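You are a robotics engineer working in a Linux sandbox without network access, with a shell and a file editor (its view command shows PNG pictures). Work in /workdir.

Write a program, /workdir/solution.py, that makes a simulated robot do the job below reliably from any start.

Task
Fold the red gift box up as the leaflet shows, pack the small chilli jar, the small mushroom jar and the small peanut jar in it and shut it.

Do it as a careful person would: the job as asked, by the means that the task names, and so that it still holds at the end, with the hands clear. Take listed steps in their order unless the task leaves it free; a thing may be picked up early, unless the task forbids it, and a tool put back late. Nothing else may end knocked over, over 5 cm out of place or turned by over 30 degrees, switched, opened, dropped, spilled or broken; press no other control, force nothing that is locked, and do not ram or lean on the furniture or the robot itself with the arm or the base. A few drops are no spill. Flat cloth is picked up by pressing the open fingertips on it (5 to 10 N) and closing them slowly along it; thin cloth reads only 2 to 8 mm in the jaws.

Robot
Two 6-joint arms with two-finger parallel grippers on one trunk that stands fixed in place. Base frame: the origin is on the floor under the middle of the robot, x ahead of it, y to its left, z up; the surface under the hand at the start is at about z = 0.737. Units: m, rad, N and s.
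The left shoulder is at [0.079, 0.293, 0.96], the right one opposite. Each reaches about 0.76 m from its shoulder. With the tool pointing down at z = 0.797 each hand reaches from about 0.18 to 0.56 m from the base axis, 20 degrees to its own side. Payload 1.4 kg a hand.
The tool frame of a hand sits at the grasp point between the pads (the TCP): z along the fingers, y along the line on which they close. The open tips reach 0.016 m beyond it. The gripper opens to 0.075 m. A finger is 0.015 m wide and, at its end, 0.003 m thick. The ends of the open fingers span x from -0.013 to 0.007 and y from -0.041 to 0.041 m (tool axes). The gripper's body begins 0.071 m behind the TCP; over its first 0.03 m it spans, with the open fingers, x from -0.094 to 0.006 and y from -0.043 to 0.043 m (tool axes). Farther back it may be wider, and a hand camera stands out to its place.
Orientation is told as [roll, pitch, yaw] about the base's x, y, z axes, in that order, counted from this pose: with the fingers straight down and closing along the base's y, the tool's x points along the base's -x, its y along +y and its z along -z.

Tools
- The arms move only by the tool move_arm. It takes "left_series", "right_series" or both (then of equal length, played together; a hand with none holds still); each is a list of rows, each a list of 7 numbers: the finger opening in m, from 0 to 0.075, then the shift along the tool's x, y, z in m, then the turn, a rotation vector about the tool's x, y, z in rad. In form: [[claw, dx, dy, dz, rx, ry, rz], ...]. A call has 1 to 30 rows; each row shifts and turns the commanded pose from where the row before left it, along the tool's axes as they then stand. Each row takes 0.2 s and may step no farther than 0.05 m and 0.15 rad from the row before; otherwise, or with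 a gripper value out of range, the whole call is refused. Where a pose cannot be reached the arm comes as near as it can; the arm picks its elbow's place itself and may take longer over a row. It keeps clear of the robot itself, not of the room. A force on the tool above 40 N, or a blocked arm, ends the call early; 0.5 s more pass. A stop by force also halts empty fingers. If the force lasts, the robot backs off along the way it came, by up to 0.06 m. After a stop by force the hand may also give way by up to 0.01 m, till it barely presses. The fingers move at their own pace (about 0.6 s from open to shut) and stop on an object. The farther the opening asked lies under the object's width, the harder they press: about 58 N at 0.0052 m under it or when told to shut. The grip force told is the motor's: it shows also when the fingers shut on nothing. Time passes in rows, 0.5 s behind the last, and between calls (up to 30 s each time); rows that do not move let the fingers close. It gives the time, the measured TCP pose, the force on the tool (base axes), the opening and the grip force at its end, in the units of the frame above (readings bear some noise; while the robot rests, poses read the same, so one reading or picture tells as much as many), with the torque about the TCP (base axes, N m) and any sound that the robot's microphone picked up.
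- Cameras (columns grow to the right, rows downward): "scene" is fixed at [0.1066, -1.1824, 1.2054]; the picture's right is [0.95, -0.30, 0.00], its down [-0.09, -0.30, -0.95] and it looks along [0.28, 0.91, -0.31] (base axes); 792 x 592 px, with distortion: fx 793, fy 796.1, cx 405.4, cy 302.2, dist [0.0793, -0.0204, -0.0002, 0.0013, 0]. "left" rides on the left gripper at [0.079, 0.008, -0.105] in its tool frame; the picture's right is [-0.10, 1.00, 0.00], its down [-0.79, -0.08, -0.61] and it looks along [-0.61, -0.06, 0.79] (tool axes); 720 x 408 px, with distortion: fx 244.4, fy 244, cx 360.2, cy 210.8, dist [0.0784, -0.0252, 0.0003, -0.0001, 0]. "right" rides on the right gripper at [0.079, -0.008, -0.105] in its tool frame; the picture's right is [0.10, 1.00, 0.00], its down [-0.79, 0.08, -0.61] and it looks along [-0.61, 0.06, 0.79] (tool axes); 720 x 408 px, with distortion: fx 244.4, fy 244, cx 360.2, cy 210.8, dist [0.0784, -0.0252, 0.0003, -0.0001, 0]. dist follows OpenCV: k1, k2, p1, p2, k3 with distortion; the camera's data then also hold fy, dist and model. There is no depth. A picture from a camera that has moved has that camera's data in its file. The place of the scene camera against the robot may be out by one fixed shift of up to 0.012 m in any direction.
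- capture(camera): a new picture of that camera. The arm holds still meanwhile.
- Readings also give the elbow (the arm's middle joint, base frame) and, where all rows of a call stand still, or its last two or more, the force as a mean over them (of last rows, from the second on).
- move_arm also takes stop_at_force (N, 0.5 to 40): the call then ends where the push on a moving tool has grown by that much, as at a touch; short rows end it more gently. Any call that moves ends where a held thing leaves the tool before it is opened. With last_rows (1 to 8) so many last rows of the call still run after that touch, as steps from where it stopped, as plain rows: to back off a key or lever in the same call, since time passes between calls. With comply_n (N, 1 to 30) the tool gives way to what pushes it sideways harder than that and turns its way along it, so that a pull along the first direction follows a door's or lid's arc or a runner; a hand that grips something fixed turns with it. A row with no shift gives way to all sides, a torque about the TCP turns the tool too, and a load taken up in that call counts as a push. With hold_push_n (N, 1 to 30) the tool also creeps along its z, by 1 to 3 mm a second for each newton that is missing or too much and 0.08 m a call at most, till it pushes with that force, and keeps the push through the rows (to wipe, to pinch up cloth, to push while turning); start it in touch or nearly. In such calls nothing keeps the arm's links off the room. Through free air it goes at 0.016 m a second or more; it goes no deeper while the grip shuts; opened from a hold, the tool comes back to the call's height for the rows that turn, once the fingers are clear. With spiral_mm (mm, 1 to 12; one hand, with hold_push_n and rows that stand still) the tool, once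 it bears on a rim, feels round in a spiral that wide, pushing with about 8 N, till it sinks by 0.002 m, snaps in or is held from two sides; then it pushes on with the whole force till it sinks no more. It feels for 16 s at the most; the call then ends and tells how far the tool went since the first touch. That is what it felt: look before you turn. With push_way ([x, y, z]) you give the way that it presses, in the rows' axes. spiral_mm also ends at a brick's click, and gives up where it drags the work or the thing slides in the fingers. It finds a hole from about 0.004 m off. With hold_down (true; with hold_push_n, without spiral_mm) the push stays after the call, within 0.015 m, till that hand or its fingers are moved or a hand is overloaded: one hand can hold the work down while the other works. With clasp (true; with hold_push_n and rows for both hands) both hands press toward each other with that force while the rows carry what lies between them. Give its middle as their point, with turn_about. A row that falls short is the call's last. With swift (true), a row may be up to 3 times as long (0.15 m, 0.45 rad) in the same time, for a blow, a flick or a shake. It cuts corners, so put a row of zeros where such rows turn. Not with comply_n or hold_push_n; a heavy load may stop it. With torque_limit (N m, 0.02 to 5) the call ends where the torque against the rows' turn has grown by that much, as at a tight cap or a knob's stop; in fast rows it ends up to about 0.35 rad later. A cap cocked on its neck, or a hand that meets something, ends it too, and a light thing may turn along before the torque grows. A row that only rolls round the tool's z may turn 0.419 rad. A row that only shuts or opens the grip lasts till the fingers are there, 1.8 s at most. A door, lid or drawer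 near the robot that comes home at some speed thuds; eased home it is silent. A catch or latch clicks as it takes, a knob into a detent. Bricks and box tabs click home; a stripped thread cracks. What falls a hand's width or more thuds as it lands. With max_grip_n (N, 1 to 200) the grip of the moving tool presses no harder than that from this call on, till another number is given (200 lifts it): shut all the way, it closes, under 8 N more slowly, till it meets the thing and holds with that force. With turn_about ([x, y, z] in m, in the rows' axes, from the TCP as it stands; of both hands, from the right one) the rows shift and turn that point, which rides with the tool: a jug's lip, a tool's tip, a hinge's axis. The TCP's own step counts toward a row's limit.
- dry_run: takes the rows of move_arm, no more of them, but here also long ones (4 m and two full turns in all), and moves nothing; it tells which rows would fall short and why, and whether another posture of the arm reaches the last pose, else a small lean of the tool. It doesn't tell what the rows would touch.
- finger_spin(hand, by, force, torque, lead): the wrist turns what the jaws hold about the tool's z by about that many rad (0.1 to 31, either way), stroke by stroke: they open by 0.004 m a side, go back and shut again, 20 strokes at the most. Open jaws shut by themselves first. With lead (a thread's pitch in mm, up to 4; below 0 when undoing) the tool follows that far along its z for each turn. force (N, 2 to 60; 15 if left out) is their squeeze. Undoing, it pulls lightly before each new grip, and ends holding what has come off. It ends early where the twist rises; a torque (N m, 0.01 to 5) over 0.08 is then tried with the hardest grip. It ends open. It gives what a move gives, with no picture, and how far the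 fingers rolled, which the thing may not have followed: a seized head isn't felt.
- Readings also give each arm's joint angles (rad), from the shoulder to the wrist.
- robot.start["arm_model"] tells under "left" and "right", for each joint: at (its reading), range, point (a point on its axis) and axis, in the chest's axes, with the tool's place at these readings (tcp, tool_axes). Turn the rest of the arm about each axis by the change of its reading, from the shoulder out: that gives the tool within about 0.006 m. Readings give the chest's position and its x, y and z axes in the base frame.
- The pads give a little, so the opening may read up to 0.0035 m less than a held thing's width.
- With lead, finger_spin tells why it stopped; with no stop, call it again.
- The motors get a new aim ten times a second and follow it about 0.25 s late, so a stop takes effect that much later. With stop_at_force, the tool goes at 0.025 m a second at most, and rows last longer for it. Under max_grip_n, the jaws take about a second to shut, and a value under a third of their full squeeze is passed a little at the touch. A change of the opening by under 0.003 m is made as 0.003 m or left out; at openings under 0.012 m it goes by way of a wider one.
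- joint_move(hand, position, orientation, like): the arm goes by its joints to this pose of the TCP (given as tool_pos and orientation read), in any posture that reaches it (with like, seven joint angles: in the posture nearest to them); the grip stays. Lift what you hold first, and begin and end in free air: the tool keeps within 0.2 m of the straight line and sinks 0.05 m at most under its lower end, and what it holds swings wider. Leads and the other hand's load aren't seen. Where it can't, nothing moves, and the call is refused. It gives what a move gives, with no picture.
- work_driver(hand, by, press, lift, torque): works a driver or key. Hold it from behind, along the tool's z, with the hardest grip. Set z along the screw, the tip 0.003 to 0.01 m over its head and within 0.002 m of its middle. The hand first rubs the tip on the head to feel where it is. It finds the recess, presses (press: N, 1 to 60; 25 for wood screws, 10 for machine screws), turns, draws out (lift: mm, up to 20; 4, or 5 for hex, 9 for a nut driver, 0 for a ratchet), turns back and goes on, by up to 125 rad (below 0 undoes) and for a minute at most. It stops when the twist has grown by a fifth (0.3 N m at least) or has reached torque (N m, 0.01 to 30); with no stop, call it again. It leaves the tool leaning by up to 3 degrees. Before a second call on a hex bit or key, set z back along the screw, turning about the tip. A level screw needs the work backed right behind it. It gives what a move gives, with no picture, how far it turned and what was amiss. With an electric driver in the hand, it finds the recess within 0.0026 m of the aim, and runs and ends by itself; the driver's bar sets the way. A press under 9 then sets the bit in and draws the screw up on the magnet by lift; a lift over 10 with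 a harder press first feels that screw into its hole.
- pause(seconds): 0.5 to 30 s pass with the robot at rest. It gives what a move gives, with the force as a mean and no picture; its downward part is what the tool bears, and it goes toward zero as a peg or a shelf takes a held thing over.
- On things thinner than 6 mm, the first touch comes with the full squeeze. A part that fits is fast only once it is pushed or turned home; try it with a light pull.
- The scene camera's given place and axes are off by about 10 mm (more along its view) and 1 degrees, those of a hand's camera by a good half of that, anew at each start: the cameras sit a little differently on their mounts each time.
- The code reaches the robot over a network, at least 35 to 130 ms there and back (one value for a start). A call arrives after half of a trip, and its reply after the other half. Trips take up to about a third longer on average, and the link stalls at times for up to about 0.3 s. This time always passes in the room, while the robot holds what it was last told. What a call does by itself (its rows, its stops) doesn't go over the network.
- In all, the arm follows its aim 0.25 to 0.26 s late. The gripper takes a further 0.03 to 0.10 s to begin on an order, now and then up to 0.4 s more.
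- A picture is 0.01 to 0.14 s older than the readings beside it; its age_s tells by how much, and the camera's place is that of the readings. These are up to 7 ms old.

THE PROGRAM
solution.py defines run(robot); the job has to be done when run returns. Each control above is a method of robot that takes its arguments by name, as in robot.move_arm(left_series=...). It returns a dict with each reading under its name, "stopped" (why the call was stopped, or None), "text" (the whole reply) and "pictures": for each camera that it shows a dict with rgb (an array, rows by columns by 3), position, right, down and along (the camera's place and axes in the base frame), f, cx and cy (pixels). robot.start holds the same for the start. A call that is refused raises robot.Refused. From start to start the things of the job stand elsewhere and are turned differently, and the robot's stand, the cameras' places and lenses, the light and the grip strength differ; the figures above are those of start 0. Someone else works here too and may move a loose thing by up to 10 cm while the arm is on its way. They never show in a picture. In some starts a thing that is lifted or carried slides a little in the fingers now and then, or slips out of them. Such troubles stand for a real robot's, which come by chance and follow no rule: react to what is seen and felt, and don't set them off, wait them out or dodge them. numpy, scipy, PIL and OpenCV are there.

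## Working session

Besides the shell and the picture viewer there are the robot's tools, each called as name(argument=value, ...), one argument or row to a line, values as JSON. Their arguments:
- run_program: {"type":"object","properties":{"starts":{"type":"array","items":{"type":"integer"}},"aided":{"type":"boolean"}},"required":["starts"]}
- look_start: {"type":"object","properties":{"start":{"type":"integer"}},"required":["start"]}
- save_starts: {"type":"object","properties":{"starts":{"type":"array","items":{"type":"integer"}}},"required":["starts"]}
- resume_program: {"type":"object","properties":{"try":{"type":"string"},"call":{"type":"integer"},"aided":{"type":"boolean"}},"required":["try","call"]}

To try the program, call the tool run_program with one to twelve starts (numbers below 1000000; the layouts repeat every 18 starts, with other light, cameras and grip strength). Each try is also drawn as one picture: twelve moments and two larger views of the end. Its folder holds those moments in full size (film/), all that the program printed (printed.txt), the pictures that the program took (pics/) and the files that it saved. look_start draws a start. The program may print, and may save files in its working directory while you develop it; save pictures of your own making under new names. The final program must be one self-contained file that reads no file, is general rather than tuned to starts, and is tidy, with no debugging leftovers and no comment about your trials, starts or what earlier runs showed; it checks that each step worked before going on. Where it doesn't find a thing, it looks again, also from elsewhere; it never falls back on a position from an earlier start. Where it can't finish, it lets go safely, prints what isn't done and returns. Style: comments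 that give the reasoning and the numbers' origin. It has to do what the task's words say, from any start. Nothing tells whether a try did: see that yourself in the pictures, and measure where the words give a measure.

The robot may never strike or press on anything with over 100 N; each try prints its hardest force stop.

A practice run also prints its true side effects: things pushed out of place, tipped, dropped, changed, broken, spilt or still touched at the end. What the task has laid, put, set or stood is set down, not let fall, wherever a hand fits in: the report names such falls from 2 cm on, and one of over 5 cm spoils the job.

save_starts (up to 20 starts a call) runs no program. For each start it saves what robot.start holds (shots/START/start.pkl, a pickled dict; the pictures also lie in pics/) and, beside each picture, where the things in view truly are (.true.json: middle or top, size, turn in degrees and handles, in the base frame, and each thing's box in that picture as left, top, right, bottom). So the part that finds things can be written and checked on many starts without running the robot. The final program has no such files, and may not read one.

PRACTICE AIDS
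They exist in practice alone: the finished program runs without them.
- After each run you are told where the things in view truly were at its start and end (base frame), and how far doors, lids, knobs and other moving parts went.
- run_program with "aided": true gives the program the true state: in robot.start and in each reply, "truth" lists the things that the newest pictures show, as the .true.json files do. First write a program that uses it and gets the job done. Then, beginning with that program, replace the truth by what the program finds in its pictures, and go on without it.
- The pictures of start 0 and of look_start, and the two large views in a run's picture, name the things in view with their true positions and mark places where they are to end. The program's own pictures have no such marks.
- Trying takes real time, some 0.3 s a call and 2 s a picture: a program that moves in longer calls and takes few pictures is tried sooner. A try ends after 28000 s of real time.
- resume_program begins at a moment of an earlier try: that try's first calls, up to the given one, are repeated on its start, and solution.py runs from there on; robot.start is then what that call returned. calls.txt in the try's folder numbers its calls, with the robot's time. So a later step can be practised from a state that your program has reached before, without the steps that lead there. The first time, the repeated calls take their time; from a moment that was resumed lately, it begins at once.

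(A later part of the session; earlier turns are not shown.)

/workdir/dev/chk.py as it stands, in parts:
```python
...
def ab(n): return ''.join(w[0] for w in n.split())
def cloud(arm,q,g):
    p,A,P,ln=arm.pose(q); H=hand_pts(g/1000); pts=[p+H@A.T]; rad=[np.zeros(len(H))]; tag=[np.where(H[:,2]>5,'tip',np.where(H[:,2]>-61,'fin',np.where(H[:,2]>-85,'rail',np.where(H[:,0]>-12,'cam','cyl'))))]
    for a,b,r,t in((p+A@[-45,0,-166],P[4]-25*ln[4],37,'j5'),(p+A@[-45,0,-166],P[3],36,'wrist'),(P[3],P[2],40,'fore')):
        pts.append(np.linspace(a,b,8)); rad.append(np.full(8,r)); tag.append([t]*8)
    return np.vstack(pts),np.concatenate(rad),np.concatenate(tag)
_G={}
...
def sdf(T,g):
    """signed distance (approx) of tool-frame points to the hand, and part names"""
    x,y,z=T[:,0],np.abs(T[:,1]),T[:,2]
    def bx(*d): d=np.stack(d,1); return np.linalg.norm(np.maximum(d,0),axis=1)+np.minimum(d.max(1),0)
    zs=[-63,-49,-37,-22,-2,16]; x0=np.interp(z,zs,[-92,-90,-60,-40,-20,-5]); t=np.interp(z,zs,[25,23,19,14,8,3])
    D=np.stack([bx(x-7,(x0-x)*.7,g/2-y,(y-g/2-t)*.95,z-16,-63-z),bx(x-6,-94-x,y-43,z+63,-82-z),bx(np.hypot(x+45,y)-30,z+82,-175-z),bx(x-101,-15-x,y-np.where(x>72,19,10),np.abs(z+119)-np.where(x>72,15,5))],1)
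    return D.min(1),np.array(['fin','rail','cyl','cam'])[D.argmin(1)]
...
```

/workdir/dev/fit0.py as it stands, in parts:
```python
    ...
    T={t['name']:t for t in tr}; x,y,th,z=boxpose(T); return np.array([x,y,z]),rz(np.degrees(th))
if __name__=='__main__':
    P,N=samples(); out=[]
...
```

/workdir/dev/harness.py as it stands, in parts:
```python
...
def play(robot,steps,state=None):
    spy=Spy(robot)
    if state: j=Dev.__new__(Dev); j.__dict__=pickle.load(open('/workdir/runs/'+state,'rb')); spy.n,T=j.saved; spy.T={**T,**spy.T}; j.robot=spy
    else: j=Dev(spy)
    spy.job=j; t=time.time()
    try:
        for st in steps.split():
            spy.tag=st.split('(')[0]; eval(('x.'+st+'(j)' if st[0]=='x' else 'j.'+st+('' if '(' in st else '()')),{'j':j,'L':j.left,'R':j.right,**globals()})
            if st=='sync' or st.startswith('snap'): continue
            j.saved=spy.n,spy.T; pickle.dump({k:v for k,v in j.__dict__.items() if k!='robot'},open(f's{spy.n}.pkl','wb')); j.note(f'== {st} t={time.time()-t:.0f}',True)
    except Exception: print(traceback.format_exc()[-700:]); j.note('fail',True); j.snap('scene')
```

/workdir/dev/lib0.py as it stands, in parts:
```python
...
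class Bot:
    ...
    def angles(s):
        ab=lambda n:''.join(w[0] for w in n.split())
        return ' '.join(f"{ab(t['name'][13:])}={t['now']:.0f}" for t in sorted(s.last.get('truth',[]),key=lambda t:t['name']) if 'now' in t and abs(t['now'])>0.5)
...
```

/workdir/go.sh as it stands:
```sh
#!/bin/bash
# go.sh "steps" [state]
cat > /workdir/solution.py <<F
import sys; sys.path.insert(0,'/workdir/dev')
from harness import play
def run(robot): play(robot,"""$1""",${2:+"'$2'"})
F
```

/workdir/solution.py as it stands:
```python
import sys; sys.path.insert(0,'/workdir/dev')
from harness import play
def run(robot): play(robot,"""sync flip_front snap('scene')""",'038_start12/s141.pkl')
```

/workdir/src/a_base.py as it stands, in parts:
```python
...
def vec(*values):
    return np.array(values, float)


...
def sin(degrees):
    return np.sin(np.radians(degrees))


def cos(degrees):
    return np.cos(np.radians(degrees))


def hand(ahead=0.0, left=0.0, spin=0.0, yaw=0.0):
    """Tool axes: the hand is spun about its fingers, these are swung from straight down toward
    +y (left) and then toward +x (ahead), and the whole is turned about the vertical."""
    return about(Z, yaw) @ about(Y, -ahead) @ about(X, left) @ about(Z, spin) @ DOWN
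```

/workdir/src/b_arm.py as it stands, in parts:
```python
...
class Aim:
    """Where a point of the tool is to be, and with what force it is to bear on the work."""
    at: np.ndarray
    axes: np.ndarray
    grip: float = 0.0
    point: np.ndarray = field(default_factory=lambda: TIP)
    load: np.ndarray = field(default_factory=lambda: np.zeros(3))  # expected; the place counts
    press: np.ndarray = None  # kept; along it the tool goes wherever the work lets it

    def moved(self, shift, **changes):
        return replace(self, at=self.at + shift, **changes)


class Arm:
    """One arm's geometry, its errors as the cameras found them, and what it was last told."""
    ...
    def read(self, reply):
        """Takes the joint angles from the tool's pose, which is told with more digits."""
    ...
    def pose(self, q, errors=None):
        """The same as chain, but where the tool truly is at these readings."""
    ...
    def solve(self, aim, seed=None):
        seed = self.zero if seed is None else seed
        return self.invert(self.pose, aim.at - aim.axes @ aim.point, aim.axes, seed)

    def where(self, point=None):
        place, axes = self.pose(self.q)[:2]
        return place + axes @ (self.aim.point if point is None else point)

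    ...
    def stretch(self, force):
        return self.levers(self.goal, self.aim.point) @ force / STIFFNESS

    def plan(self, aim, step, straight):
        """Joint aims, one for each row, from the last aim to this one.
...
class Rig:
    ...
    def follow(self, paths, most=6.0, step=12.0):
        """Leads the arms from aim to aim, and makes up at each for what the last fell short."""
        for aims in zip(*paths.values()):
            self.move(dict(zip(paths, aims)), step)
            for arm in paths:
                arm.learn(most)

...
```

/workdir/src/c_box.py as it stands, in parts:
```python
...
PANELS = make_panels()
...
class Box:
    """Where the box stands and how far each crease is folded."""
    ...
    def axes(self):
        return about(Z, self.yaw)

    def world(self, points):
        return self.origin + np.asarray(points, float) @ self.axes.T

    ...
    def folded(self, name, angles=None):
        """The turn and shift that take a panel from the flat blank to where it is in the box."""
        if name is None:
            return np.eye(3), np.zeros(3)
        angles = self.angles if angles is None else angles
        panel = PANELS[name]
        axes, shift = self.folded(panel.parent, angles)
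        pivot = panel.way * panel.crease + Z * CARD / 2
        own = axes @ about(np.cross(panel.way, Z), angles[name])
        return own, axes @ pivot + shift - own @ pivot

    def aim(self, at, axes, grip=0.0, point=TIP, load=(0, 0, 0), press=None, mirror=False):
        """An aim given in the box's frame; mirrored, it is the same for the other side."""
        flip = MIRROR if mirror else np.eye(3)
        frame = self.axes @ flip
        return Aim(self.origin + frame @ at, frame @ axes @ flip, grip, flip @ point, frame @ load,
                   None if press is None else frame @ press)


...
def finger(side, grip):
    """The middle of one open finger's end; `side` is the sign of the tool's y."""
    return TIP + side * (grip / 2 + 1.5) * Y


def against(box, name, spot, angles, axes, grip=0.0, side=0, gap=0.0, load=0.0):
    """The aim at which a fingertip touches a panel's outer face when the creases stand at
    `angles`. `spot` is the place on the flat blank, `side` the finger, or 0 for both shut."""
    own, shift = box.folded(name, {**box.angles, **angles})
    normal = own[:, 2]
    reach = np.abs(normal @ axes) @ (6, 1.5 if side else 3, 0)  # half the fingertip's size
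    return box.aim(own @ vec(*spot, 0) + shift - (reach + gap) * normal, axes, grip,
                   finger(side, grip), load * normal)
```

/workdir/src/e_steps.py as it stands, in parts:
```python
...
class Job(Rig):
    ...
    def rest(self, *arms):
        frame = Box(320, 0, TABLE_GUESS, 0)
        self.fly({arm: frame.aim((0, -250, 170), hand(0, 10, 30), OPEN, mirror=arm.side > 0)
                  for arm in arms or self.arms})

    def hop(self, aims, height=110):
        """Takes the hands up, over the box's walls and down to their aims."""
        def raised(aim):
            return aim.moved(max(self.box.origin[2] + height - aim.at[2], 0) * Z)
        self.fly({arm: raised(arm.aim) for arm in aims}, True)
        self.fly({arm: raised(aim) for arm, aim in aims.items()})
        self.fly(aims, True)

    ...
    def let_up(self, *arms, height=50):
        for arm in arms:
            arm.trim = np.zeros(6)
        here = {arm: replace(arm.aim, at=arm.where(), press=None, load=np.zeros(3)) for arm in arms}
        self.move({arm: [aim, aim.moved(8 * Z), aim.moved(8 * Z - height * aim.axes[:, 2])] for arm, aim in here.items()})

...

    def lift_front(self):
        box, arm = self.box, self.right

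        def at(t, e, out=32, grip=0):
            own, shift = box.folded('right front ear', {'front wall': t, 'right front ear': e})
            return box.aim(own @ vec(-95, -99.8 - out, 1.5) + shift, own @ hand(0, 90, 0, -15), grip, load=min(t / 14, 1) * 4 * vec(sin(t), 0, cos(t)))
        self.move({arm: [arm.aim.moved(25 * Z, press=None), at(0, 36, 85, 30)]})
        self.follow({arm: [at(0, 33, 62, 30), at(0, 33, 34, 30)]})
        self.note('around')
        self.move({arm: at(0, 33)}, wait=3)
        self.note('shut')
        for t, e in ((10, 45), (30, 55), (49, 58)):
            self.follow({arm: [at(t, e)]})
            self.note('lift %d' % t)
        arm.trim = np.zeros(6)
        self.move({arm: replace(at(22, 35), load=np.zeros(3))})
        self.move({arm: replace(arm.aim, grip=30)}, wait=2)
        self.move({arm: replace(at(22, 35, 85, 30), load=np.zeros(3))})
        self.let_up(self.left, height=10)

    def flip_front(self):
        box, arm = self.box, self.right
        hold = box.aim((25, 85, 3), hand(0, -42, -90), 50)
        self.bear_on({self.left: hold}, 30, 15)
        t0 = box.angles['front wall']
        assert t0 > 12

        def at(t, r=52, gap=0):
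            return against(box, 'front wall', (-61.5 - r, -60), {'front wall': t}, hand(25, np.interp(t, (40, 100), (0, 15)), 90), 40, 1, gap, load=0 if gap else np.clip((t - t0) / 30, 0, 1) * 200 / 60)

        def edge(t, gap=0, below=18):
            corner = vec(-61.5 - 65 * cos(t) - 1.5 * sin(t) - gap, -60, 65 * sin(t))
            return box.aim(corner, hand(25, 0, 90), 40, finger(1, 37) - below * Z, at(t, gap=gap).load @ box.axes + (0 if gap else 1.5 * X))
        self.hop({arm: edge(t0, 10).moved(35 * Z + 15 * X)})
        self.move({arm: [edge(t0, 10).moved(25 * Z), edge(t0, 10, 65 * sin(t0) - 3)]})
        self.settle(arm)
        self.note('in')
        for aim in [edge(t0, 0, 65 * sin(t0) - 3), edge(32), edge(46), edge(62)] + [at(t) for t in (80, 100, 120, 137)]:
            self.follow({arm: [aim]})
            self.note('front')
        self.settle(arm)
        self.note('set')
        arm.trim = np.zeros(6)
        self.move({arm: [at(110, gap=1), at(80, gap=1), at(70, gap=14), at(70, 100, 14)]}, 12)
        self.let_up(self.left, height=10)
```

resume_program(
  try="038_start12",
  call=141,
  aided=true,
)

```text
start 12: the program ran to its end; ended at 224 s after 25 calls; force stops 0; side effects: none; picture: runs/039_start12/film.png
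truly, at the start (base frame, m): red gift box middle [0.41, 0.004, 0.737], turned -94.0 degrees; small chilli jar middle [0.498, 0.3, 0.755], turned -107.0 degrees; red gift box inside top [0.413, 0.003, 0.738], turned -94.0 degrees; small mushroom jar middle [0.661, 0.23, 0.755], turned -100.0 degrees; small peanut jar middle [0.446, -0.357, 0.755], turned 10.0 degrees; red gift box right front ear middle [0.309, -0.118, 0.737], turned to -0.0 degrees (shut 90.0, open 0.0); red gift box left front ear middle [0.325, 0.137, 0.737], turned to -0.0 degrees (shut 90.0, open 0.0); red gift box front wall middle [0.316, 0.01, 0.737], turned to 0.0 degrees (shut 90.0, open 0.0); red gift box right outer wall middle [0.401, -0.132, 0.737], turned to 0.0 degrees (shut 90.0, open 0.0); red gift box left outer wall middle [0.418, 0.139, 0.737], turned to 0.0 degrees (shut 90.0, open 0.0); red gift box left wall top middle [0.421, 0.175, 0.737], turned to 0.0 degrees (shut 90.0, open 0.0); red gift box right wall top middle [0.399, -0.168, 0.737], turned to 0.0 degrees (shut 90.0, open 0.0); red gift box left inner wall middle [0.423, 0.21, 0.737], turned to 0.0 degrees (shut 90.0, open 0.0); red gift box right inner wall middle [0.396, -0.203, 0.737], turned to 0.0 degrees (shut 90.0, open 0.0); red gift box right back ear middle [0.494, -0.129, 0.737], turned to 0.0 degrees (shut 90.0, open 0.0); red gift box left back ear middle [0.51, 0.125, 0.737], turned to 0.0 degrees (shut 90.0, open 0.0)
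truly, at the end (base frame, m): red gift box middle [0.418, -0.001, 0.737], turned -89.0 degrees; small chilli jar middle [0.498, 0.3, 0.755], turned -107.0 degrees; red gift box inside top [0.422, -0.001, 0.738], turned -89.0 degrees; small mushroom jar middle [0.661, 0.23, 0.755], turned -100.0 degrees; small peanut jar middle [0.446, -0.357, 0.755], turned 10.0 degrees; red gift box left outer wall middle [0.416, 0.135, 0.737], turned to 0.0 degrees (shut 90.0, open 0.0); red gift box left back ear middle [0.491, 0.128, 0.765], turned to -1.2 degrees (shut 90.0, open 0.0); red gift box left wall top middle [0.415, 0.171, 0.737], turned to -0.1 degrees (shut 90.0, open 0.0); red gift box right front ear middle [0.33, -0.126, 0.755], turned to 29.5 degrees (shut 90.0, open 0.0); red gift box left inner wall middle [0.415, 0.206, 0.737], turned to 0.1 degrees (shut 90.0, open 0.0); red gift box back wall middle [0.493, 0.0, 0.767], turned to 65.0 degrees (shut 90.0, open 0.0); red gift box left front ear middle [0.324, 0.125, 0.742], turned to 1.1 degrees (shut 90.0, open 0.0); red gift box front wall middle [0.325, -0.002, 0.742], turned to 8.9 degrees (shut 90.0, open 0.0); red gift box left lid wing middle [0.531, 0.117, 0.851], turned to 0.0 degrees (shut 90.0, open 0.0); red gift box lid middle [0.532, 0.001, 0.85], turned to 0.4 degrees (shut 90.0, open 0.0); red gift box right outer wall middle [0.42, -0.137, 0.737], turned to 0.0 degrees (shut 90.0, open 0.0)
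truly, parts that move: red gift box right front ear turns from 90 (shut) to 0 (open) degrees: -0 at the start, -0 to 58.9 on the way, 29.5 at the end; red gift box left front ear turns from 90 (shut) to 0 (open) degrees: -0 at the start, -0 to 1.1 on the way, 1.1 at the end; red gift box front wall turns from 90 (shut) to 0 (open) degrees: 0 at the start, 0 to 48.4 on the way, 8.9 at the end; red gift box right outer wall turns from 90 (shut) to 0 (open) degrees: 0 at the start, 0 to 0 on the way, 0 at the end; red gift box left outer wall turns from 90 (shut) to 0 (open) degrees: 0 at the start, 0 to 0 on the way, 0 at the end; red gift box left wall top turns from 90 (shut) to 0 (open) degrees: 0 at the start, -0.1 to 0 on the way, -0.1 at the end; red gift box right wall top turns from 90 (shut) to 0 (open) degrees: 0 at the start, -0.1 to 0 on the way, -0.1 at the end; red gift box left inner wall turns from 90 (shut) to 0 (open) degrees: 0 at the start, 0 to 0.1 on the way, 0.1 at the end
151 in Le(-2,-0,0)F(-0,0,-30) Re(-1,-0,0)F(1,-0,-1) fw=-0 rfe=30
152 front Re(-10,-2,0)F(6,-0,-5)
153 front Re(22,3,4)F(-1,0,2) fw=9
154 front Re(14,4,5)F(-1,0,1)
155 front Re(8,3,3)F(-1,0,1)
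156 front Re(-4,3,-2)F(-0,-0,0)
157 front Re(-4,-1,-3)F(-1,-0,2)
158 front Re(-7,-3,-5)F(-1,-0,3)
159 front Re(-9,-2,-6)F(-1,-0,1)
163 set
165 == flip_front t=41 Le(-1,0,-1)F(-0,0,1) Re(-0,-2,-3)F(-1,-0,3) fw=9 bw=65 rfe=30 rlw=13
```

```bash
cd /workdir && python3 - <<'E'
s=open('src/b_arm.py').read()
s=s.replace("""the work lets it

""","""the work lets it
    folds: dict = field(default_factory=dict)  # the angles to which it bends creases

""",1)
open('src/b_arm.py','w').write(s)
s=open('src/c_box.py').read()
s=s.replace("""load=(0, 0, 0), press=None, mirror=False):""","""load=(0, 0, 0), press=None, mirror=False,
            folds=()):""")
s=s.replace("""None if press is None else frame @ press)""","""None if press is None else frame @ press, dict(folds))""")
s=s.replace("""finger(side, grip), load * normal)""","""finger(side, grip), load * normal, folds=angles)""")
s=s.replace("""        angles = self.angles if angles is None else angles
""","""        angles = {**self.angles, **(angles or {})}
""")
open('src/c_box.py','w').write(s)
E
cat > dev/off.py <<'E'
"""offline path check: off('steps',X,**angles)"""
from chk import *
import chk,traceback
from e_steps import *
_G2={n:g[(np.round(g[:,0]-g[:,0].min())%6==0)&(np.round(g[:,1]-g[:,1].min())%6==0)] for n,g in chk._G.items()}
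for n,p in PANELS.items():
    c=np.vstack([p.corners,p.corners[:1]]); e=np.vstack([np.linspace(a,b,int(np.linalg.norm(a-b)/3)+2) for a,b in zip(c[:-1],c[1:])]); _G2[n]=np.vstack([_G2[n],np.c_[e,np.full(len(e),1.5)]])
class Off(Job):
    near=1.0
    def __init__(s,X,ang):
        s.left,s.right=s.arms=[Arm(chk._st,'left'),Arm(chk._st,'right')]; s.box=Box(X,0,740,0); s.heard=''; s.rounds=[]
        s.set(**ang); s.quiet=True; s.rest(); s.quiet=False
    def set(s,**ang):
        for k,v in ang.items():
            for n in PANELS:
                if ab(n)==k or (n.split()[0] in('left','right') and ab(n)[1:]==k and k not in('fw','bw')): s.box.angles[n]=v
    def settle(s,*a,**k): return 0
    def track(s,*a,**k): pass
    def snap(s,*a,**k): pass
    def sync(s): pass
    def note(s,tag): print('  .',tag) if s.loud else 0
    def move(s,aims,step=30,straight=True,wait=0):
        P={}
        for arm,w in aims.items():
            P[arm]=[]
            for aim in w if isinstance(w,list) else [w]:
                b=arm.aim; arm.trim=np.zeros(6); arm.told=arm.goal; st=arm.stretch; arm.stretch=lambda f:np.zeros(6)
                try: path=arm.plan(aim,8 if straight else 20,straight)
                finally: del arm.stretch
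                lead=arm.stretch(aim.load+(0 if aim.press is None else aim.press)); rest=s.box.angles
                for n,v in b.folds.items(): rest[n]=max(rest[n],.57*(v-14))
                for i,(q,g) in enumerate(path):
                    k=(i+1)/len(path); P[arm].append((q,g,q+k*lead,{n:(1-k)*b.folds.get(n,rest[n])+k*aim.folds.get(n,rest[n]) for n in {*b.folds,*aim.folds}}))
                arm.q=arm.motors=arm.goal; arm.grip=arm.width=aim.grip
        if s.quiet: return
        W={}
        def put(k,d,lim):
            if d<lim and d<W.get(k[0],(99,))[0]: W[k[0]]=d,k[1]
        N=max(map(len,P.values()))
        for i in range(N):
            now={a:P[a][min(int(i*len(P[a])/N+.999),len(P[a])-1)] if a in P else (a.goal,a.grip,a.goal+a.stretch(a.aim.load+(0 if a.aim.press is None else a.aim.press)),a.aim.folds) for a in s.arms}
            ang={}; [ang.update({n:max(v,s.box.angles[n]-3) if 'wall' in n and 'inner' not in n or 'ear' in n else v for n,v in v[3].items()}) for v in now.values()]; C=[];K=[]
            Ws={n:s.box.world(_G2[n]@Q.T+sh) for n in PANELS for Q,sh in [s.box.folded(n,ang)]}
            for arm,(q,g,qc,_) in now.items():
                h=arm.name[0].upper(); Pt,r,t=cloud(arm,q,g); C.append((Pt,r,t)); K.append(cloud(arm,qc,g)); p,A=arm.pose(q)[:2]
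                m=np.degrees(np.minimum(np.minimum(q,qc)-arm.limits[0],arm.limits[1]-np.maximum(q,qc))); put((h+':J',m.argmin()+1),m.min(),3)
                for PP in (Pt,K[-1][0]):
                    d=np.stack([PP[:,0]-150,np.maximum(PP[:,2]-895,830-PP[:,2])],1); d=np.linalg.norm(np.maximum(d,0),axis=1)+np.minimum(d.max(1),0)-r; put((h+':plat',t[d.argmin()]),d.min(),25)
                d=np.where(t=='tip',99,Pt[:,2]-r-740); put((h+':table',t[d.argmin()]),d.min(),2)
                for n,Wn in Ws.items():
                    if np.linalg.norm(Wn.mean(0)-p)>330: continue
                    T=(Wn-p)@A; d,k=sdf(T,g); j=d.argmin(); d,k=d[j],k[j]
                    if k=='fin': k='f%s%.0f'%('+-'[int(T[j,1]<0)] if g>5 else '',16-T[j,2])
                    big=r>0; dd=np.linalg.norm(Pt[big][:,None]-Wn[::3],axis=2).min(1)-r[big]
                    if dd.min()<d: d,k=dd.min(),t[big][dd.argmin()]
                    put((h+':'+ab(n),k),d-1.5,s.near if k[0]=='f' and k[1]!='o' else 5)
            for nm,((Pa,r,t),(Q,u,v)) in (('arms',C),('cmd',K)):
                d=np.linalg.norm(Pa[::2,None]-Q[::2],axis=2)-r[::2,None]-u[::2]; a,b=np.unravel_index(d.argmin(),d.shape); put((nm,t[2*a]+'/'+v[2*b]),d.min(),25)
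        fr=[f for f in traceback.extract_stack() if f.filename.endswith('steps.py') or '/src/f_' in f.filename or '/src/g_' in f.filename][0]
        if W: print(f'{fr.name}:{fr.lineno}',{ab(n):round(v) for a in aims for n,v in a.aim.folds.items()} or '',*[f'{k}/{w}={d:.0f}' for k,(d,w) in W.items()])
def off(steps,X=410,loud=False,**ang):
    j=Off(X,ang); j.loud=loud
    for st in steps.split():
        j.quiet=st[0]=='_'; st=st.lstrip('_')
        try: eval('j.'+st+('' if '(' in st else '()'),{'j':j,**globals(),'L':j.left,'R':j.right})
        except Failed as e: print('FAILED',st,e,[f.lineno for f in traceback.extract_tb(e.__traceback__) if 'steps' in f.filename]); break
    return j
if __name__=='__main__': off(sys.argv[1],**eval('dict(%s)'%','.join(sys.argv[2:])))
E
python3 - <<'E'
s=open('/workdir/src/e_steps.py').read()
s=s.replace("grip, load=min(t / 14, 1) * 4 * vec(sin(t), 0, cos(t)))","grip, load=min(t / 14, 1) * 4 * vec(sin(t), 0, cos(t)), folds={'front wall': t, 'right front ear': e})")
s=s.replace("(0 if gap else 1.5 * X))","(0 if gap else 1.5 * X), folds={'front wall': t})")
open('/workdir/src/e_steps.py','w').write(s)
E
time python3 dev/off.py "_pry_front set(rfe=27) lift_front flip_front" bw=65
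```

```text
lift_front:162 {'fw': 0, 'rfe': 33} R:rfe/f3=-2
lift_front:165 {'fw': 10, 'rfe': 45} R:rfe/f28=-2
lift_front:165 {'fw': 30, 'rfe': 55} R:rfe/f29=-2
lift_front:165 {'fw': 49, 'rfe': 58} R:rfe/f28=-2
lift_front:168 {'fw': 22, 'rfe': 35} R:rfe/f29=-2
flip_front:191 {'fw': 20} R:fw/f+20=-0
flip_front:191 {'fw': 32} R:fw/f+20=-0
flip_front:191 {'fw': 46} R:fw/f+19=-0
flip_front:191 {'fw': 62} R:fw/f+19=0
flip_front:191 {'fw': 80} R:fw/f+1=0
flip_front:191 {'fw': 100} R:fw/f+-0=0
flip_front:191 {'fw': 120} R:fw/f+-1=0
flip_front:191 {'fw': 137} L:lfe/f-56=-5 R:fw/f+-2=0 L:fw/f-42=-3
flip_front:196 {'fw': 70} L:lfe/f-65=-2 R:fw/f+-1=1
real	0m3.773s
user	0m3.192s
sys	0m0.242s
```

```bash
cd /workdir && python3 - <<'E'
s=open('/workdir/src/e_steps.py').read()
s=s.replace("hold = box.aim((25, 85, 3), hand(0, -42, -90), 50)","hold = box.aim((30, 85, 3), hand(0, -42, -90), 40)")
s=s.replace("""        self.hop({arm: edge(t0, 10).moved(35 * Z + 15 * X)})
        self.move({arm: [edge(t0, 10).moved(25 * Z), edge(t0, 10, 65 * sin(t0) - 3)]})
""","""        self.hop({arm: edge(t0, 20).moved(30 * Z)})
        self.follow({arm: [edge(t0, 20).moved(25 * Z), edge(t0, 18, 65 * sin(t0) - 3)]})
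""")
open('/workdir/src/e_steps.py','w').write(s)
s=open('/workdir/dev/off.py').read()
s=s.replace("s.near if k[0]=='f' and k[1]!='o' else 5","s.near if k[0]=='f' and k[1]!='o' and (arm.aim.load.any() or arm.aim.press is not None) else 5").replace("near=1.0","near=-1.0")
open('/workdir/dev/off.py','w').write(s)
E
python3 dev/off.py "_pry_front set(rfe=27) _lift_front flip_front" bw=65
```

```text
flip_front:196 {'fw': 70} R:fw/f+-1=1
```

resume_program(
  try="038_start12",
  call=141,
  aided=true,
)

```text
start 12: the program ran to its end; ended at 197 s after 4 calls; force stops 0; side effects: giftbox is still touched; picture: runs/040_start12/film.png
truly, at the start (base frame, m): red gift box middle [0.41, 0.004, 0.737], turned -94.0 degrees; small chilli jar middle [0.498, 0.3, 0.755], turned -107.0 degrees; red gift box inside top [0.413, 0.003, 0.738], turned -94.0 degrees; small mushroom jar middle [0.661, 0.23, 0.755], turned -100.0 degrees; small peanut jar middle [0.446, -0.357, 0.755], turned 10.0 degrees; red gift box right front ear middle [0.309, -0.118, 0.737], turned to -0.0 degrees (shut 90.0, open 0.0); red gift box left front ear middle [0.325, 0.137, 0.737], turned to -0.0 degrees (shut 90.0, open 0.0); red gift box front wall middle [0.316, 0.01, 0.737], turned to 0.0 degrees (shut 90.0, open 0.0); red gift box right outer wall middle [0.401, -0.132, 0.737], turned to 0.0 degrees (shut 90.0, open 0.0); red gift box left outer wall middle [0.418, 0.139, 0.737], turned to 0.0 degrees (shut 90.0, open 0.0); red gift box left wall top middle [0.421, 0.175, 0.737], turned to 0.0 degrees (shut 90.0, open 0.0); red gift box right wall top middle [0.399, -0.168, 0.737], turned to 0.0 degrees (shut 90.0, open 0.0); red gift box left inner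 wall middle [0.423, 0.21, 0.737], turned to 0.0 degrees (shut 90.0, open 0.0); red gift box right inner wall middle [0.396, -0.203, 0.737], turned to 0.0 degrees (shut 90.0, open 0.0); red gift box right back ear middle [0.494, -0.129, 0.737], turned to 0.0 degrees (shut 90.0, open 0.0); red gift box left back ear middle [0.51, 0.125, 0.737], turned to 0.0 degrees (shut 90.0, open 0.0)
truly, at the end (base frame, m): red gift box middle [0.417, 0.0, 0.737], turned -90.0 degrees; small chilli jar middle [0.498, 0.3, 0.755], turned -107.0 degrees; red gift box inside top [0.421, 0.0, 0.738], turned -90.0 degrees; small mushroom jar middle [0.661, 0.23, 0.755], turned -100.0 degrees; small peanut jar middle [0.446, -0.357, 0.755], turned 10.0 degrees; red gift box left outer wall middle [0.416, 0.136, 0.737], turned to 0.0 degrees (shut 90.0, open 0.0); red gift box left back ear middle [0.491, 0.128, 0.765], turned to -1.2 degrees (shut 90.0, open 0.0); red gift box right front ear middle [0.333, -0.125, 0.761], turned to 29.5 degrees (shut 90.0, open 0.0); red gift box left wall top middle [0.416, 0.172, 0.737], turned to -0.1 degrees (shut 90.0, open 0.0); red gift box right wall top middle [0.419, -0.172, 0.737], turned to -0.1 degrees (shut 90.0, open 0.0); red gift box right inner wall middle [0.419, -0.207, 0.737], turned to 0.1 degrees (shut 90.0, open 0.0); red gift box right outer wall middle [0.418, -0.136, 0.737], turned to 0.0 degrees (shut 90.0, open 0.0); red gift box back wall middle [0.492, 0.0, 0.767], turned to 65.0 degrees (shut 90.0, open 0.0); red gift box left inner wall middle [0.415, 0.207, 0.737], turned to 0.1 degrees (shut 90.0, open 0.0); red gift box left front ear middle [0.326, 0.126, 0.749], turned to 1.1 degrees (shut 90.0, open 0.0); red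 gift box left lid wing middle [0.53, 0.117, 0.851], turned to 0.0 degrees (shut 90.0, open 0.0)
truly, parts that move: red gift box right front ear turns from 90 (shut) to 0 (open) degrees: -0 at the start, -0 to 29.5 on the way, 29.5 at the end; red gift box left front ear turns from 90 (shut) to 0 (open) degrees: -0 at the start, -0 to 1.1 on the way, 1.1 at the end; red gift box front wall turns from 90 (shut) to 0 (open) degrees: 0 at the start, 0 to 21.5 on the way, 21.5 at the end; red gift box right outer wall turns from 90 (shut) to 0 (open) degrees: 0 at the start, 0 to 0 on the way, 0 at the end; red gift box left outer wall turns from 90 (shut) to 0 (open) degrees: 0 at the start, 0 to 0 on the way, 0 at the end; red gift box left wall top turns from 90 (shut) to 0 (open) degrees: 0 at the start, -0.1 to 0 on the way, -0.1 at the end; red gift box right wall top turns from 90 (shut) to 0 (open) degrees: 0 at the start, -0.1 to 0 on the way, -0.1 at the end; red gift box left inner wall turns from 90 (shut) to 0 (open) degrees: 0 at the start, 0 to 0.1 on the way, 0.1 at the end
y", line 40, in raised
    return aim.moved(max(self.box.origin[2] + height - aim.at[2], 0) * Z)
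           ~~~~~~~~~^^^^^^^^^^^^^^^^^^^^^^^^^^^^^^^^^^^^^^^^^^^^^^^^^^^^^
  File "/workdir/src/b_arm.py", line 33, in moved
    return replace(self, at=self.at + shift, **changes)
    return _replace(obj, **changes)
    changes[f.name] = getattr(self, f.name)
                      ~~~~~~~^^^^^^^^^^^^^^
AttributeError: 'Aim' object has no attribute 'folds'

144 fail Le(-1,1,1)F(0,-0,-30) Re(-2,2,-2)F(0,-1,1) fw=22 bw=65 rfe=30 rlw=13
```

```bash
cd /workdir && python3 - <<'E'
s=open('/workdir/dev/harness.py').read()
s=s.replace("    spy.job=j; t=time.time()","    for a in j.arms: a.aim=Aim(**{k:v for k,v in a.aim.__dict__.items() if k in Aim.__dataclass_fields__})\n    spy.job=j; t=time.time()")
open('/workdir/dev/harness.py','w').write(s)
E
```

```text
(no output)
```

resume_program(
  try="038_start12",
  call=141,
  aided=true,
)

```text
start 12: the program ran to its end; ended at 224 s after 23 calls; force stops 0; side effects: none; picture: runs/041_start12/film.png
truly, at the start (base frame, m): red gift box middle [0.41, 0.004, 0.737], turned -94.0 degrees; small chilli jar middle [0.498, 0.3, 0.755], turned -107.0 degrees; red gift box inside top [0.413, 0.003, 0.738], turned -94.0 degrees; small mushroom jar middle [0.661, 0.23, 0.755], turned -100.0 degrees; small peanut jar middle [0.446, -0.357, 0.755], turned 10.0 degrees; red gift box right front ear middle [0.309, -0.118, 0.737], turned to -0.0 degrees (shut 90.0, open 0.0); red gift box left front ear middle [0.325, 0.137, 0.737], turned to -0.0 degrees (shut 90.0, open 0.0); red gift box front wall middle [0.316, 0.01, 0.737], turned to 0.0 degrees (shut 90.0, open 0.0); red gift box right outer wall middle [0.401, -0.132, 0.737], turned to 0.0 degrees (shut 90.0, open 0.0); red gift box left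 outer wall middle [0.418, 0.139, 0.737], turned to 0.0 degrees (shut 90.0, open 0.0); red gift box left wall top middle [0.421, 0.175, 0.737], turned to 0.0 degrees (shut 90.0, open 0.0); red gift box right wall top middle [0.399, -0.168, 0.737], turned to 0.0 degrees (shut 90.0, open 0.0); red gift box left inner wall middle [0.423, 0.21, 0.737], turned to 0.0 degrees (shut 90.0, open 0.0); red gift box right inner wall middle [0.396, -0.203, 0.737], turned to 0.0 degrees (shut 90.0, open 0.0); red gift box right back ear middle [0.494, -0.129, 0.737], turned to 0.0 degrees (shut 90.0, open 0.0); red gift box left back ear middle [0.51, 0.125, 0.737], turned to 0.0 degrees (shut 90.0, open 0.0)
truly, at the end (base frame, m): red gift box middle [0.437, -0.004, 0.737], turned -80.0 degrees; small chilli jar middle [0.498, 0.3, 0.755], turned -107.0 degrees; red gift box inside top [0.441, -0.003, 0.738], turned -80.0 degrees; small peanut jar middle [0.446, -0.357, 0.755], turned 10.0 degrees; red gift box left outer wall middle [0.413, 0.13, 0.737], turned to 0.5 degrees (shut 90.0, open 0.0); red gift box left back ear middle [0.489, 0.135, 0.765], turned to -1.2 degrees (shut 90.0, open 0.0); red gift box left wall top middle [0.407, 0.165, 0.738], turned to -0.1 degrees (shut 90.0, open 0.0); red gift box front wall middle [0.357, -0.018, 0.763], turned to 52.8 degrees (shut 90.0, open 0.0); red gift box left front ear middle [0.336, 0.108, 0.762], turned to 0.7 degrees (shut 90.0, open 0.0); red gift box left inner wall middle [0.401, 0.2, 0.738], turned to 0.1 degrees (shut 90.0, open 0.0); red gift box back wall middle [0.511, 0.009, 0.766], turned to 64.6 degrees (shut 90.0, open 0.0); red gift box left lid wing middle [0.53, 0.131, 0.851], turned to 0.0 degrees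 (shut 90.0, open 0.0); red gift box right front ear middle [0.39, -0.138, 0.77], turned to 29.2 degrees (shut 90.0, open 0.0); red gift box lid middle [0.55, 0.016, 0.85], turned to 0.4 degrees (shut 90.0, open 0.0); red gift box right outer wall middle [0.461, -0.138, 0.737], turned to -0.0 degrees (shut 90.0, open 0.0); red gift box right wall top middle [0.467, -0.173, 0.737], turned to 1.0 degrees (shut 90.0, open 0.0)
truly, parts that move: red gift box right front ear turns from 90 (shut) to 0 (open) degrees: -0 at the start, -0 to 29.5 on the way, 29.2 at the end; red gift box left front ear turns from 90 (shut) to 0 (open) degrees: -0 at the start, -0 to 1.1 on the way, 0.7 at the end; red gift box front wall turns from 90 (shut) to 0 (open) degrees: 0 at the start, 0 to 97 on the way, 52.8 at the end; red gift box right outer wall turns from 90 (shut) to 0 (open) degrees: 0 at the start, -1.8 to 0 on the way, -0 at the end; red gift box left outer wall turns from 90 (shut) to 0 (open) degrees: 0 at the start, 0 to 2 on the way, 0.5 at the end; red gift box left wall top turns from 90 (shut) to 0 (open) degrees: 0 at the start, -0.1 to 0 on the way, -0.1 at the end; red gift box right wall top turns from 90 (shut) to 0 (open) degrees: 0 at the start, -0.1 to 1 on the way, 1 at the end; red gift box left inner wall turns from 90 (shut) to 0 (open) degrees: 0 at the start, 0 to 0.1 on the way, 0.1 at the end
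149 in Le(-2,-0,0)F(-0,0,-30) Re(1,1,-0)F(-1,0,2) fw=22 rfe=30
150 front Re(2,-1,1)F(-0,0,2)
151 front Re(3,-1,-2)F(-1,0,5) fw=31
152 front Re(0,-1,-1)F(1,1,4) fw=43
153 front Re(-1,-2,-1)F(2,1,4) fw=58
154 front Re(-7,1,-5)F(2,-0,5) fw=66 low=2 box(0,-0,0,0,2)
155 front Re(-14,-7,-8)F(3,-0,4) fw=70 box(7,-3,0,3,1)
156 front Re(-11,-10,-3)F(4,1,1) fw=91 box(9,-4,0,5,0)
157 front Re(-12,-10,-1)F(7,2,-3) fw=94 box(17,-4,0,8,0)
161 set fw=97 row=-2 box(20,-4,0,9,0)
163 == flip_front t=46 Le(-3,1,-4)F(-0,1,1) Re(0,-2,-4)F(-2,-0,3) fw=53 bw=65 rfe=29 row=-0 rlw=13
```

```bash
cd /workdir
cat >> dev/off.py <<'E'
E
python3 - <<'E'
s=open('/workdir/dev/off.py').read()
s=s.replace("def off(steps",'''def clear(box,arm,aim,skip=()):
    """smallest margin of one pose, and what sets it"""
    q,e=arm.solve(aim)
    if e>1: return -99,'reach'
    Pt,r,t=cloud(arm,q,aim.grip); p,A=arm.pose(q)[:2]; m=np.degrees(np.minimum(q-arm.limits[0],arm.limits[1]-q)); o=[(m.min()*2,'J%d'%(m.argmin()+1))]
    d=np.stack([Pt[:,0]-150,np.maximum(Pt[:,2]-895,830-Pt[:,2])],1); d=np.linalg.norm(np.maximum(d,0),axis=1)+np.minimum(d.max(1),0)-r; o.append((d.min()-15,'pl'))
    d=np.where(t=='tip',99,Pt[:,2]-r-740); o.append((d.min(),'T'+t[d.argmin()][:2]))
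    for n in PANELS:
        if ab(n) in skip: continue
        Q,sh=box.folded(n,aim.folds); Wn=box.world(_G2[n]@Q.T+sh); d,k=sdf((Wn-p)@A,aim.grip); big=r>0
        o.append((min(d.min(),(np.linalg.norm(Pt[big][:,None]-Wn[::3],axis=2).min(1)-r[big]).min())-1.5,ab(n)))
    return min(o)
def off(steps''')
open('/workdir/dev/off.py','w').write(s)
E
cat > dev/t.py <<'E'
from off import *
for X0 in (410,440):
 b=Box(X0,0,740,0); b.angles['back wall']=65
 for ph in (35,45,55):
  def at(t, e, out=30, grip=3):
    f={'front wall': t, 'right front ear': e}
    own, shift = b.folded('right front ear', f)
    return b.aim(own @ vec(-100, -99.8 - out, 1.5) + shift, own @ hand(0, 90,0,-ph), grip,folds=f)
  print(X0,ph,*['%d/%d:%.0f%s'%(t,e,*clear(b,R,at(t,e),('rfe','fw'))) for t,e in ((0,35),(0,45),(0,55),(0,65),(30,55),(60,40),(90,10),(110,0),(125,0),(137,0))])
E
python3 dev/t.py
```

```text
410 35 0/35:-99reach 0/45:-12pl 0/55:-14pl 0/65:-14pl 30/55:36pl 60/40:32row 90/10:-0riw 110/0:-8Tra 125/0:-18Tra 137/0:-26Tra
410 45 0/35:-99reach 0/45:-99reach 0/55:-9pl 0/65:-1pl 30/55:19pl 60/40:35row 90/10:22Tfi 110/0:12Tfi 125/0:-1Tra 137/0:-11Tra
410 55 0/35:-99reach 0/45:-99reach 0/55:-99reach 0/65:-23pl 30/55:6pl 60/40:37row 90/10:29row 110/0:26row 125/0:17Tra 137/0:3Tra
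440 35 0/35:8pl 0/45:16pl 0/55:15pl 0/65:13pl 30/55:38row 60/40:32row 90/10:-0riw 110/0:-8Tra 125/0:-18Tra 137/0:-26Tra
440 45 0/35:-99reach 0/45:-99reach 0/55:5pl 0/65:10pl 30/55:40row 60/40:35row 90/10:22Tfi 110/0:12Tfi 125/0:-1Tra 137/0:-11Tra
440 55 0/35:-99reach 0/45:-99reach 0/55:-99reach 0/65:-9pl 30/55:36pl 60/40:37row 90/10:29row 110/0:26row 125/0:17Tra 137/0:-99reach
```

```bash
cd /workdir && cat > dev/t.py <<'E'
from off import *
for X0 in (410,430):
 b=Box(X0,0,740,0); b.angles['back wall']=65
 def at(t, e, ph,r=38,out=30, grip=3,back=0,e2=None):
    f={'front wall': t, 'right front ear': e}
    own, shift = b.folded('right front ear', f)
    return b.aim(own @ vec(-61.5-r, -99.8 - out, 1.5) + shift, own @ hand(0, 90,0,-ph), grip,TIP+back*Z,folds=f)
 for ph in (20,28):
  print(X0,ph,'%.0f%s'%clear(b,R,at(0,40,ph,grip=30,back=45)),'%.0f%s'%clear(b,R,at(0,40,ph,grip=30)),*['%d/%d:%.0f%s'%(t,e,*clear(b,R,at(t,e,ph),('rfe','fw'))) for t,e in ((0,40),(30,55),(60,55),(70,55),(80,55),(70,40),(80,40),(80,20))])
 for ph in (55,65,75):
  print(X0,ph,*['%d/%d:%.0f%s'%(t,k,*clear(b,R,at(t,0,ph,33,-12,50 if t<60 else 3,k),('rfe','fw'))) for t,k in ((35,50),(35,0),(45,50),(45,0),(55,50),(55,0),(90,0),(125,0),(137,0))])
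E
python3 dev/t.py
```

```text
410 20 -14pl 1pl 0/40:1pl 30/55:34row 60/55:10rbe 70/55:-99reach 80/55:-99reach 70/40:-3riw 80/40:-13Tfi 80/20:-21Tra
410 28 -30pl -4pl 0/40:-4pl 30/55:36row 60/55:21rbe 70/55:1rbe 80/55:-99reach 70/40:9riw 80/40:-1riw 80/20:-7riw
410 55 35/50:-99reach 35/0:-99reach 45/50:-99reach 45/0:-22pl 55/50:12J3 55/0:2Tfi 90/0:23J6 125/0:10riw 137/0:-2riw
410 65 35/50:-99reach 35/0:-99reach 45/50:-99reach 45/0:-24pl 55/50:12J3 55/0:12J6 90/0:16J6 125/0:9rlw 137/0:4J4
410 75 35/50:-99reach 35/0:-99reach 45/50:-99reach 45/0:-99reach 55/50:-99reach 55/0:-99reach 90/0:9J6 125/0:-18rlw 137/0:-99reach
430 20 6pl 13Tfi 0/40:21pl 30/55:34row 60/55:10rbe 70/55:-99reach 80/55:-99reach 70/40:-3riw 80/40:-99reach 80/20:-21Tra
430 28 -11pl 12Tfi 0/40:12pl 30/55:36row 60/55:21rbe 70/55:1rbe 80/55:-99reach 70/40:9riw 80/40:-1riw 80/20:-7riw
430 55 35/50:-99reach 35/0:-99reach 45/50:-14pl 45/0:-8Tfi 55/50:22J3 55/0:2Tfi 90/0:24row 125/0:10riw 137/0:-2riw
430 65 35/50:-99reach 35/0:-99reach 45/50:-6pl 45/0:-9pl 55/50:19J6 55/0:15J6 90/0:19J6 125/0:10rlw 137/0:-99reach
430 75 35/50:-99reach 35/0:-99reach 45/50:-3pl 45/0:-3pl 55/50:3J6 55/0:5J6 90/0:12J6 125/0:-17rlw 137/0:-99reach
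```

```bash
cd /workdir && cat > dev/t.py <<'E'
from off import *
def at(X0,w,t, e, ph,spin,r=38,out=30, grip=3,back=0):
    b=Box(X0,0,740,0); b.angles['back wall']=65 if w=='front' else 0; sg=-1 if w=='front' else 1
    f={w+' wall': t, f'right {w} ear': e}
    own, shift = b.folded(f'right {w} ear', f)
    a=b.aim(own @ vec(sg*(61.5+r), -99.8 - out, 1.5) + shift, own @ hand(0, 90,spin,sg*ph), grip,TIP+back*Z,folds=f)
    return '%.0f%s'%clear(b,R,a,('r%se'%w[0],w[0]+'w')+(('l','rlw') if w=='back' and e<5 else ()) if grip<5 else ())
for w,spin in (('back',0),('front',180)):
 for ph in (0,15,30,38,45):
  X0=280 if w=='back' else 420
  print(w,ph,at(X0,w,0,45,ph,spin,grip=30,back=40),at(X0,w,0,45,ph,spin,grip=30),*['%d/%d:%s'%(t,e,at(X0+(380-X0)*min(t/90,1),w,t,e,ph,spin)) for t,e in ((0,45),(0,55),(30,55),(60,55),(60,30),(90,0),(125,0),(137,0))])
print('wall pinch')
for w,spin,X0,X1 in (('back',0,330,400),('front',180,420,370)):
 for ph in (35,42,50):
  print(w,ph,*['%d/%d:%s'%(t,k,at(X0 if t<70 else X1,w,t,0,ph,spin,36,-12,40 if t<70 else 3,k)) for t,k in ((40,60),(40,0),(50,60),(50,0),(60,60),(60,0),(90,0),(125,0),(137,0))])
E
python3 dev/t.py
```

```text
back 0 18rbe 13rbe 0/45:29Tfi 0/55:30rlw 30/55:30rlw 60/55:5Tca 60/30:-24Tca 90/0:-99reach 125/0:-99reach 137/0:-99reach
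back 15 17rbe 13rbe 0/45:24Tfi 0/55:27rlw 30/55:27rlw 60/55:27rlw 60/30:15Tca 90/0:-27Tca 125/0:-33Tca 137/0:-32Tca
back 30 -99reach 3Tfi 0/45:7Tra 0/55:18J4 30/55:22rlw 60/55:22rlw 60/30:-2rlw 90/0:16Tca 125/0:2Tca 137/0:-3Tca
back 38 -99reach -99reach 0/45:-99reach 0/55:-99reach 30/55:5rlw 60/55:5rlw 60/30:-7rlw 90/0:32row 125/0:22Tca 137/0:13Tca
back 45 -99reach -99reach 0/45:-99reach 0/55:-99reach 30/55:-6rlw 60/55:-6rlw 60/30:-11rlw 90/0:28f 125/0:23row 137/0:18row
front 0 -99reach -99reach 0/45:-99reach 0/55:-99reach 30/55:-99reach 60/55:-99reach 60/30:-99reach 90/0:-99reach 125/0:-99reach 137/0:-99reach
front 15 -99reach -99reach 0/45:-99reach 0/55:-99reach 30/55:-99reach 60/55:-99reach 60/30:-99reach 90/0:-27Tca 125/0:-33Tca 137/0:-32Tca
front 30 -99reach -99reach 0/45:-99reach 0/55:-99reach 30/55:-99reach 60/55:-99reach 60/30:-99reach 90/0:16Tca 125/0:2Tca 137/0:-3Tca
front 38 -99reach -99reach 0/45:-99reach 0/55:-99reach 30/55:-99reach 60/55:-99reach 60/30:15J6 90/0:32row 125/0:22Tca 137/0:13rlw
front 45 -99reach -99reach 0/45:-99reach 0/55:-99reach 30/55:-99reach 60/55:-99reach 60/30:30J6 90/0:32row 125/0:23row 137/0:5rlw
wall pinch
back 35 40/60:-99reach 40/0:-99reach 50/60:-99reach 50/0:-18rlw 60/60:18rlw 60/0:-18rlw 90/0:20f 125/0:8riw 137/0:3riw
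back 42 40/60:-99reach 40/0:-99reach 50/60:-99reach 50/0:-28rlw 60/60:11rlw 60/0:-28rlw 90/0:14f 125/0:14f 137/0:14riw
back 50 40/60:-99reach 40/0:-99reach 50/60:-99reach 50/0:-99reach 60/60:5rlw 60/0:-31rlw 90/0:11f 125/0:11f 137/0:11f
front 35 40/60:-99reach 40/0:-99reach 50/60:2pl 50/0:-11pl 60/60:20rfe 60/0:15Tca 90/0:22riw 125/0:8riw 137/0:3riw
front 42 40/60:-99reach 40/0:-99reach 50/60:-99reach 50/0:-7pl 60/60:20J3 60/0:18fw 90/0:32row 125/0:-6rlw 137/0:-4rlw
front 50 40/60:-99reach 40/0:-99reach 50/60:-99reach 50/0:1pl 60/60:23J3 60/0:18fw 90/0:32row 125/0:-23rlw 137/0:-26rlw
```

```bash
cd /workdir && python3 - <<'E'
s=open('/workdir/src/e_steps.py').read()
i=s.index("    def lift_front(self):")
s=s[:i]+'''    def lift_front(self):
        box, arm = self.box, self.right

        def at(t, e, back=0, grip=0):
            folds = {'front wall': t, 'right front ear': e}
            own, shift = box.folded('right front ear', folds)
            return box.aim(own @ vec(-96, -131, 1.5) + shift, own @ hand(0, 90, 0, -18), grip, TIP + back * Z, folds=folds)
        self.move({arm: [arm.aim.moved(25 * Z, press=None), at(0, 38, 50, 30)]})
        self.follow({arm: [at(0, 35, 34, 30), at(0, 35, 2, 30)]})
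        self.note('around')
        self.move({arm: at(0, 35)}, wait=3)
        self.note('shut')
        self.let_up(self.left)
        self.rest(self.left)
        for t, e in ((10, 45), (30, 52), (48, 55), (62, 55)):
            self.follow({arm: [at(t, e)]})
            self.note('lift %d' % t)
        self.settle(arm)

    def flip_front(self):
        box, arm = self.box, self.left
        start, goal = replace(box), Box(360, 0, box.origin[2], 0)

        def at(box, t, back=0, grip=0):
            own, shift = box.folded('front wall', {'front wall': t})
            return box.aim(own @ vec(-103, -88, 1.5) + shift, own @ hand(0, 90, 180, -36), grip, TIP + back * Z, mirror=True, folds={'front wall': t})
        self.hop({arm: at(box, 61, 70, 40)})
        self.follow({arm: [at(box, 61, 35, 40), at(box, 61, 0, 40)]})
        self.move({arm: at(box, 61)}, wait=3)
        self.note('pinched')
        other = replace(self.right.aim, grip=40)
        self.move({self.right: other}, wait=2)
        self.move({self.right: replace(other, point=TIP + 55 * Z, folds={})})
        self.note('alone')
        self.fly({self.right: self.right.aim.moved(vec(0, -60, 60))}, True)
        self.rest(self.right)
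        self.follow({arm: [at(goal, 80)]})
        box.origin, box.yaw = goal.origin, 0
        for t in (100, 120, 137):
            self.follow({arm: [at(goal, t)]})
            self.note('front %d' % t)
        self.settle(arm)
        self.note('set')
        arm.trim = np.zeros(6)
        self.follow({arm: [at(goal, 105), at(goal, 70)]})
        self.settle(arm)
        self.move({arm: at(goal, 70, 0, 30)}, wait=2)
        self.move({arm: at(goal, 70, 70, 30)})
'''
s=s.replace("start, goal = replace(box), Box(360","goal = Box(360")
open('/workdir/src/e_steps.py','w').write(s)
E
python3 dev/off.py "_pry_front set(rfe=27) lift_front flip_front" bw=65 X=417; python3 dev/off.py "flip_back" bw=35 X=420
./go.sh "sync lift_front snapat(set='scene') flip_front" 038_start12/s130.pkl
```

```text
lift_front:160 {'fw': 0, 'rfe': 38} R:plat/cam=14
lift_front:161 {'fw': 0, 'rfe': 35} R:plat/cam=16
lift_front:161 {'fw': 0, 'rfe': 35} R:plat/cam=21
lift_front:163 {'fw': 0, 'rfe': 35} R:rfe/f17=-2
lift_front:165  R:rfe/f17=-2
lift_front:166  R:rfe/f17=-2
lift_front:168 {'fw': 10, 'rfe': 45} R:rfe/f30=-2
lift_front:168 {'fw': 30, 'rfe': 52} R:rfe/f30=-2
lift_front:168 {'fw': 48, 'rfe': 55} R:rfe/f30=-2
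lift_front:168 {'fw': 62, 'rfe': 55} R:rfe/f30=-2 R:rbe/rail=-0
flip_front:179  R:rfe/f21=-2 R:rbe/rail=-0
flip_front:179 {'fw': 61} R:rfe/f21=-2 R:rbe/rail=-0
flip_front:179 {'fw': 61} R:rfe/f21=-2 R:rbe/rail=-0
flip_front:180 {'fw': 61} R:rfe/f21=-2 R:rbe/rail=-0
flip_front:180 {'fw': 61} R:rfe/f21=-2 R:rbe/rail=-0
flip_front:181 {'fw': 61} L:fw/f16=-3 L:lfe/f22=-3 R:rfe/f21=-2 R:rbe/rail=-0
flip_front:184 {'fw': 62, 'rfe': 55} L:fw/f16=-3 L:lfe/f22=-3 R:rbe/rail=-0
FAILED flip_front the right hand does not reach [ 362. -118.  784.] [185]
flip_back:131  L:liw/f-0=1
flip_back:137 {'bw': 35, 'l': 0} R:J/3=1
FAILED flip_back the right hand does not reach [605. -75. 792.] [138]
```

```bash
cd /workdir && python3 - <<'E'
s=open('/workdir/dev/off.py').read()
s=s.replace("                    put((h+':'+ab(n),k)","                    if g<1 and k[0]=='f' and abs(T[j,1])<2.5 and abs(s.box.axes@s.box.folded(n,ang)[0][:,2]@A[:,1])>.99: continue\n                    put((h+':'+ab(n),k)")
s=s.replace("        if W: print(","        old=getattr(s,'old',{}); s.old={k:round(v[0]) for k,v in W.items()}; W={k:v for k,v in W.items() if old.get(k)!=round(v[0])}\n        if W: print(")
open('/workdir/dev/off.py','w').write(s)
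E
cat > dev/t.py <<'E'
from off import *
b=Box(420,0,740,0); b.angles['back wall']=65
def at(t, e, ph,r=36,out=31, grip=3,back=0,e2=None):
    f={'front wall': t, 'right front ear': e}
    own, shift = b.folded('right front ear', f)
    return '%.0f%s'%clear(b,R,b.aim(own @ vec(-61.5-r, -99.8 - out, 1.5) + shift, own @ hand(0, 90,0,-ph), grip,TIP+back*Z,folds=f),('rfe',))
for ph in (15,20,24):
  for t in (56,60): print(ph,t,*['%d:%s,%s'%(e,at(t,e,ph),at(t,e,ph,grip=25,back=35)) for e in (38,43,48,53)])
E
python3 dev/t.py
```

```text
15 56 38:-2riw,16Tfi 43:2riw,21riw 48:8riw,20J4 53:10rbe,11J4
15 60 38:-5Tra,11riw 43:-2riw,14riw 48:3riw,8J4 53:2rbe,-99reach
20 56 38:6riw,27Tfi 43:12riw,34Tfi 48:18riw,37J4 53:17rbe,27J4
20 60 38:2riw,22Tfi 43:8riw,28Tfi 48:12riw,25J4 53:9rbe,14J4
24 56 38:13riw,35Tfi 43:20riw,42Tfi 48:26riw,48row 53:22rbe,40J4
24 60 38:9riw,31Tfi 43:15riw,37Tfi 48:18rbe,37J4 53:15rbe,27J4
```

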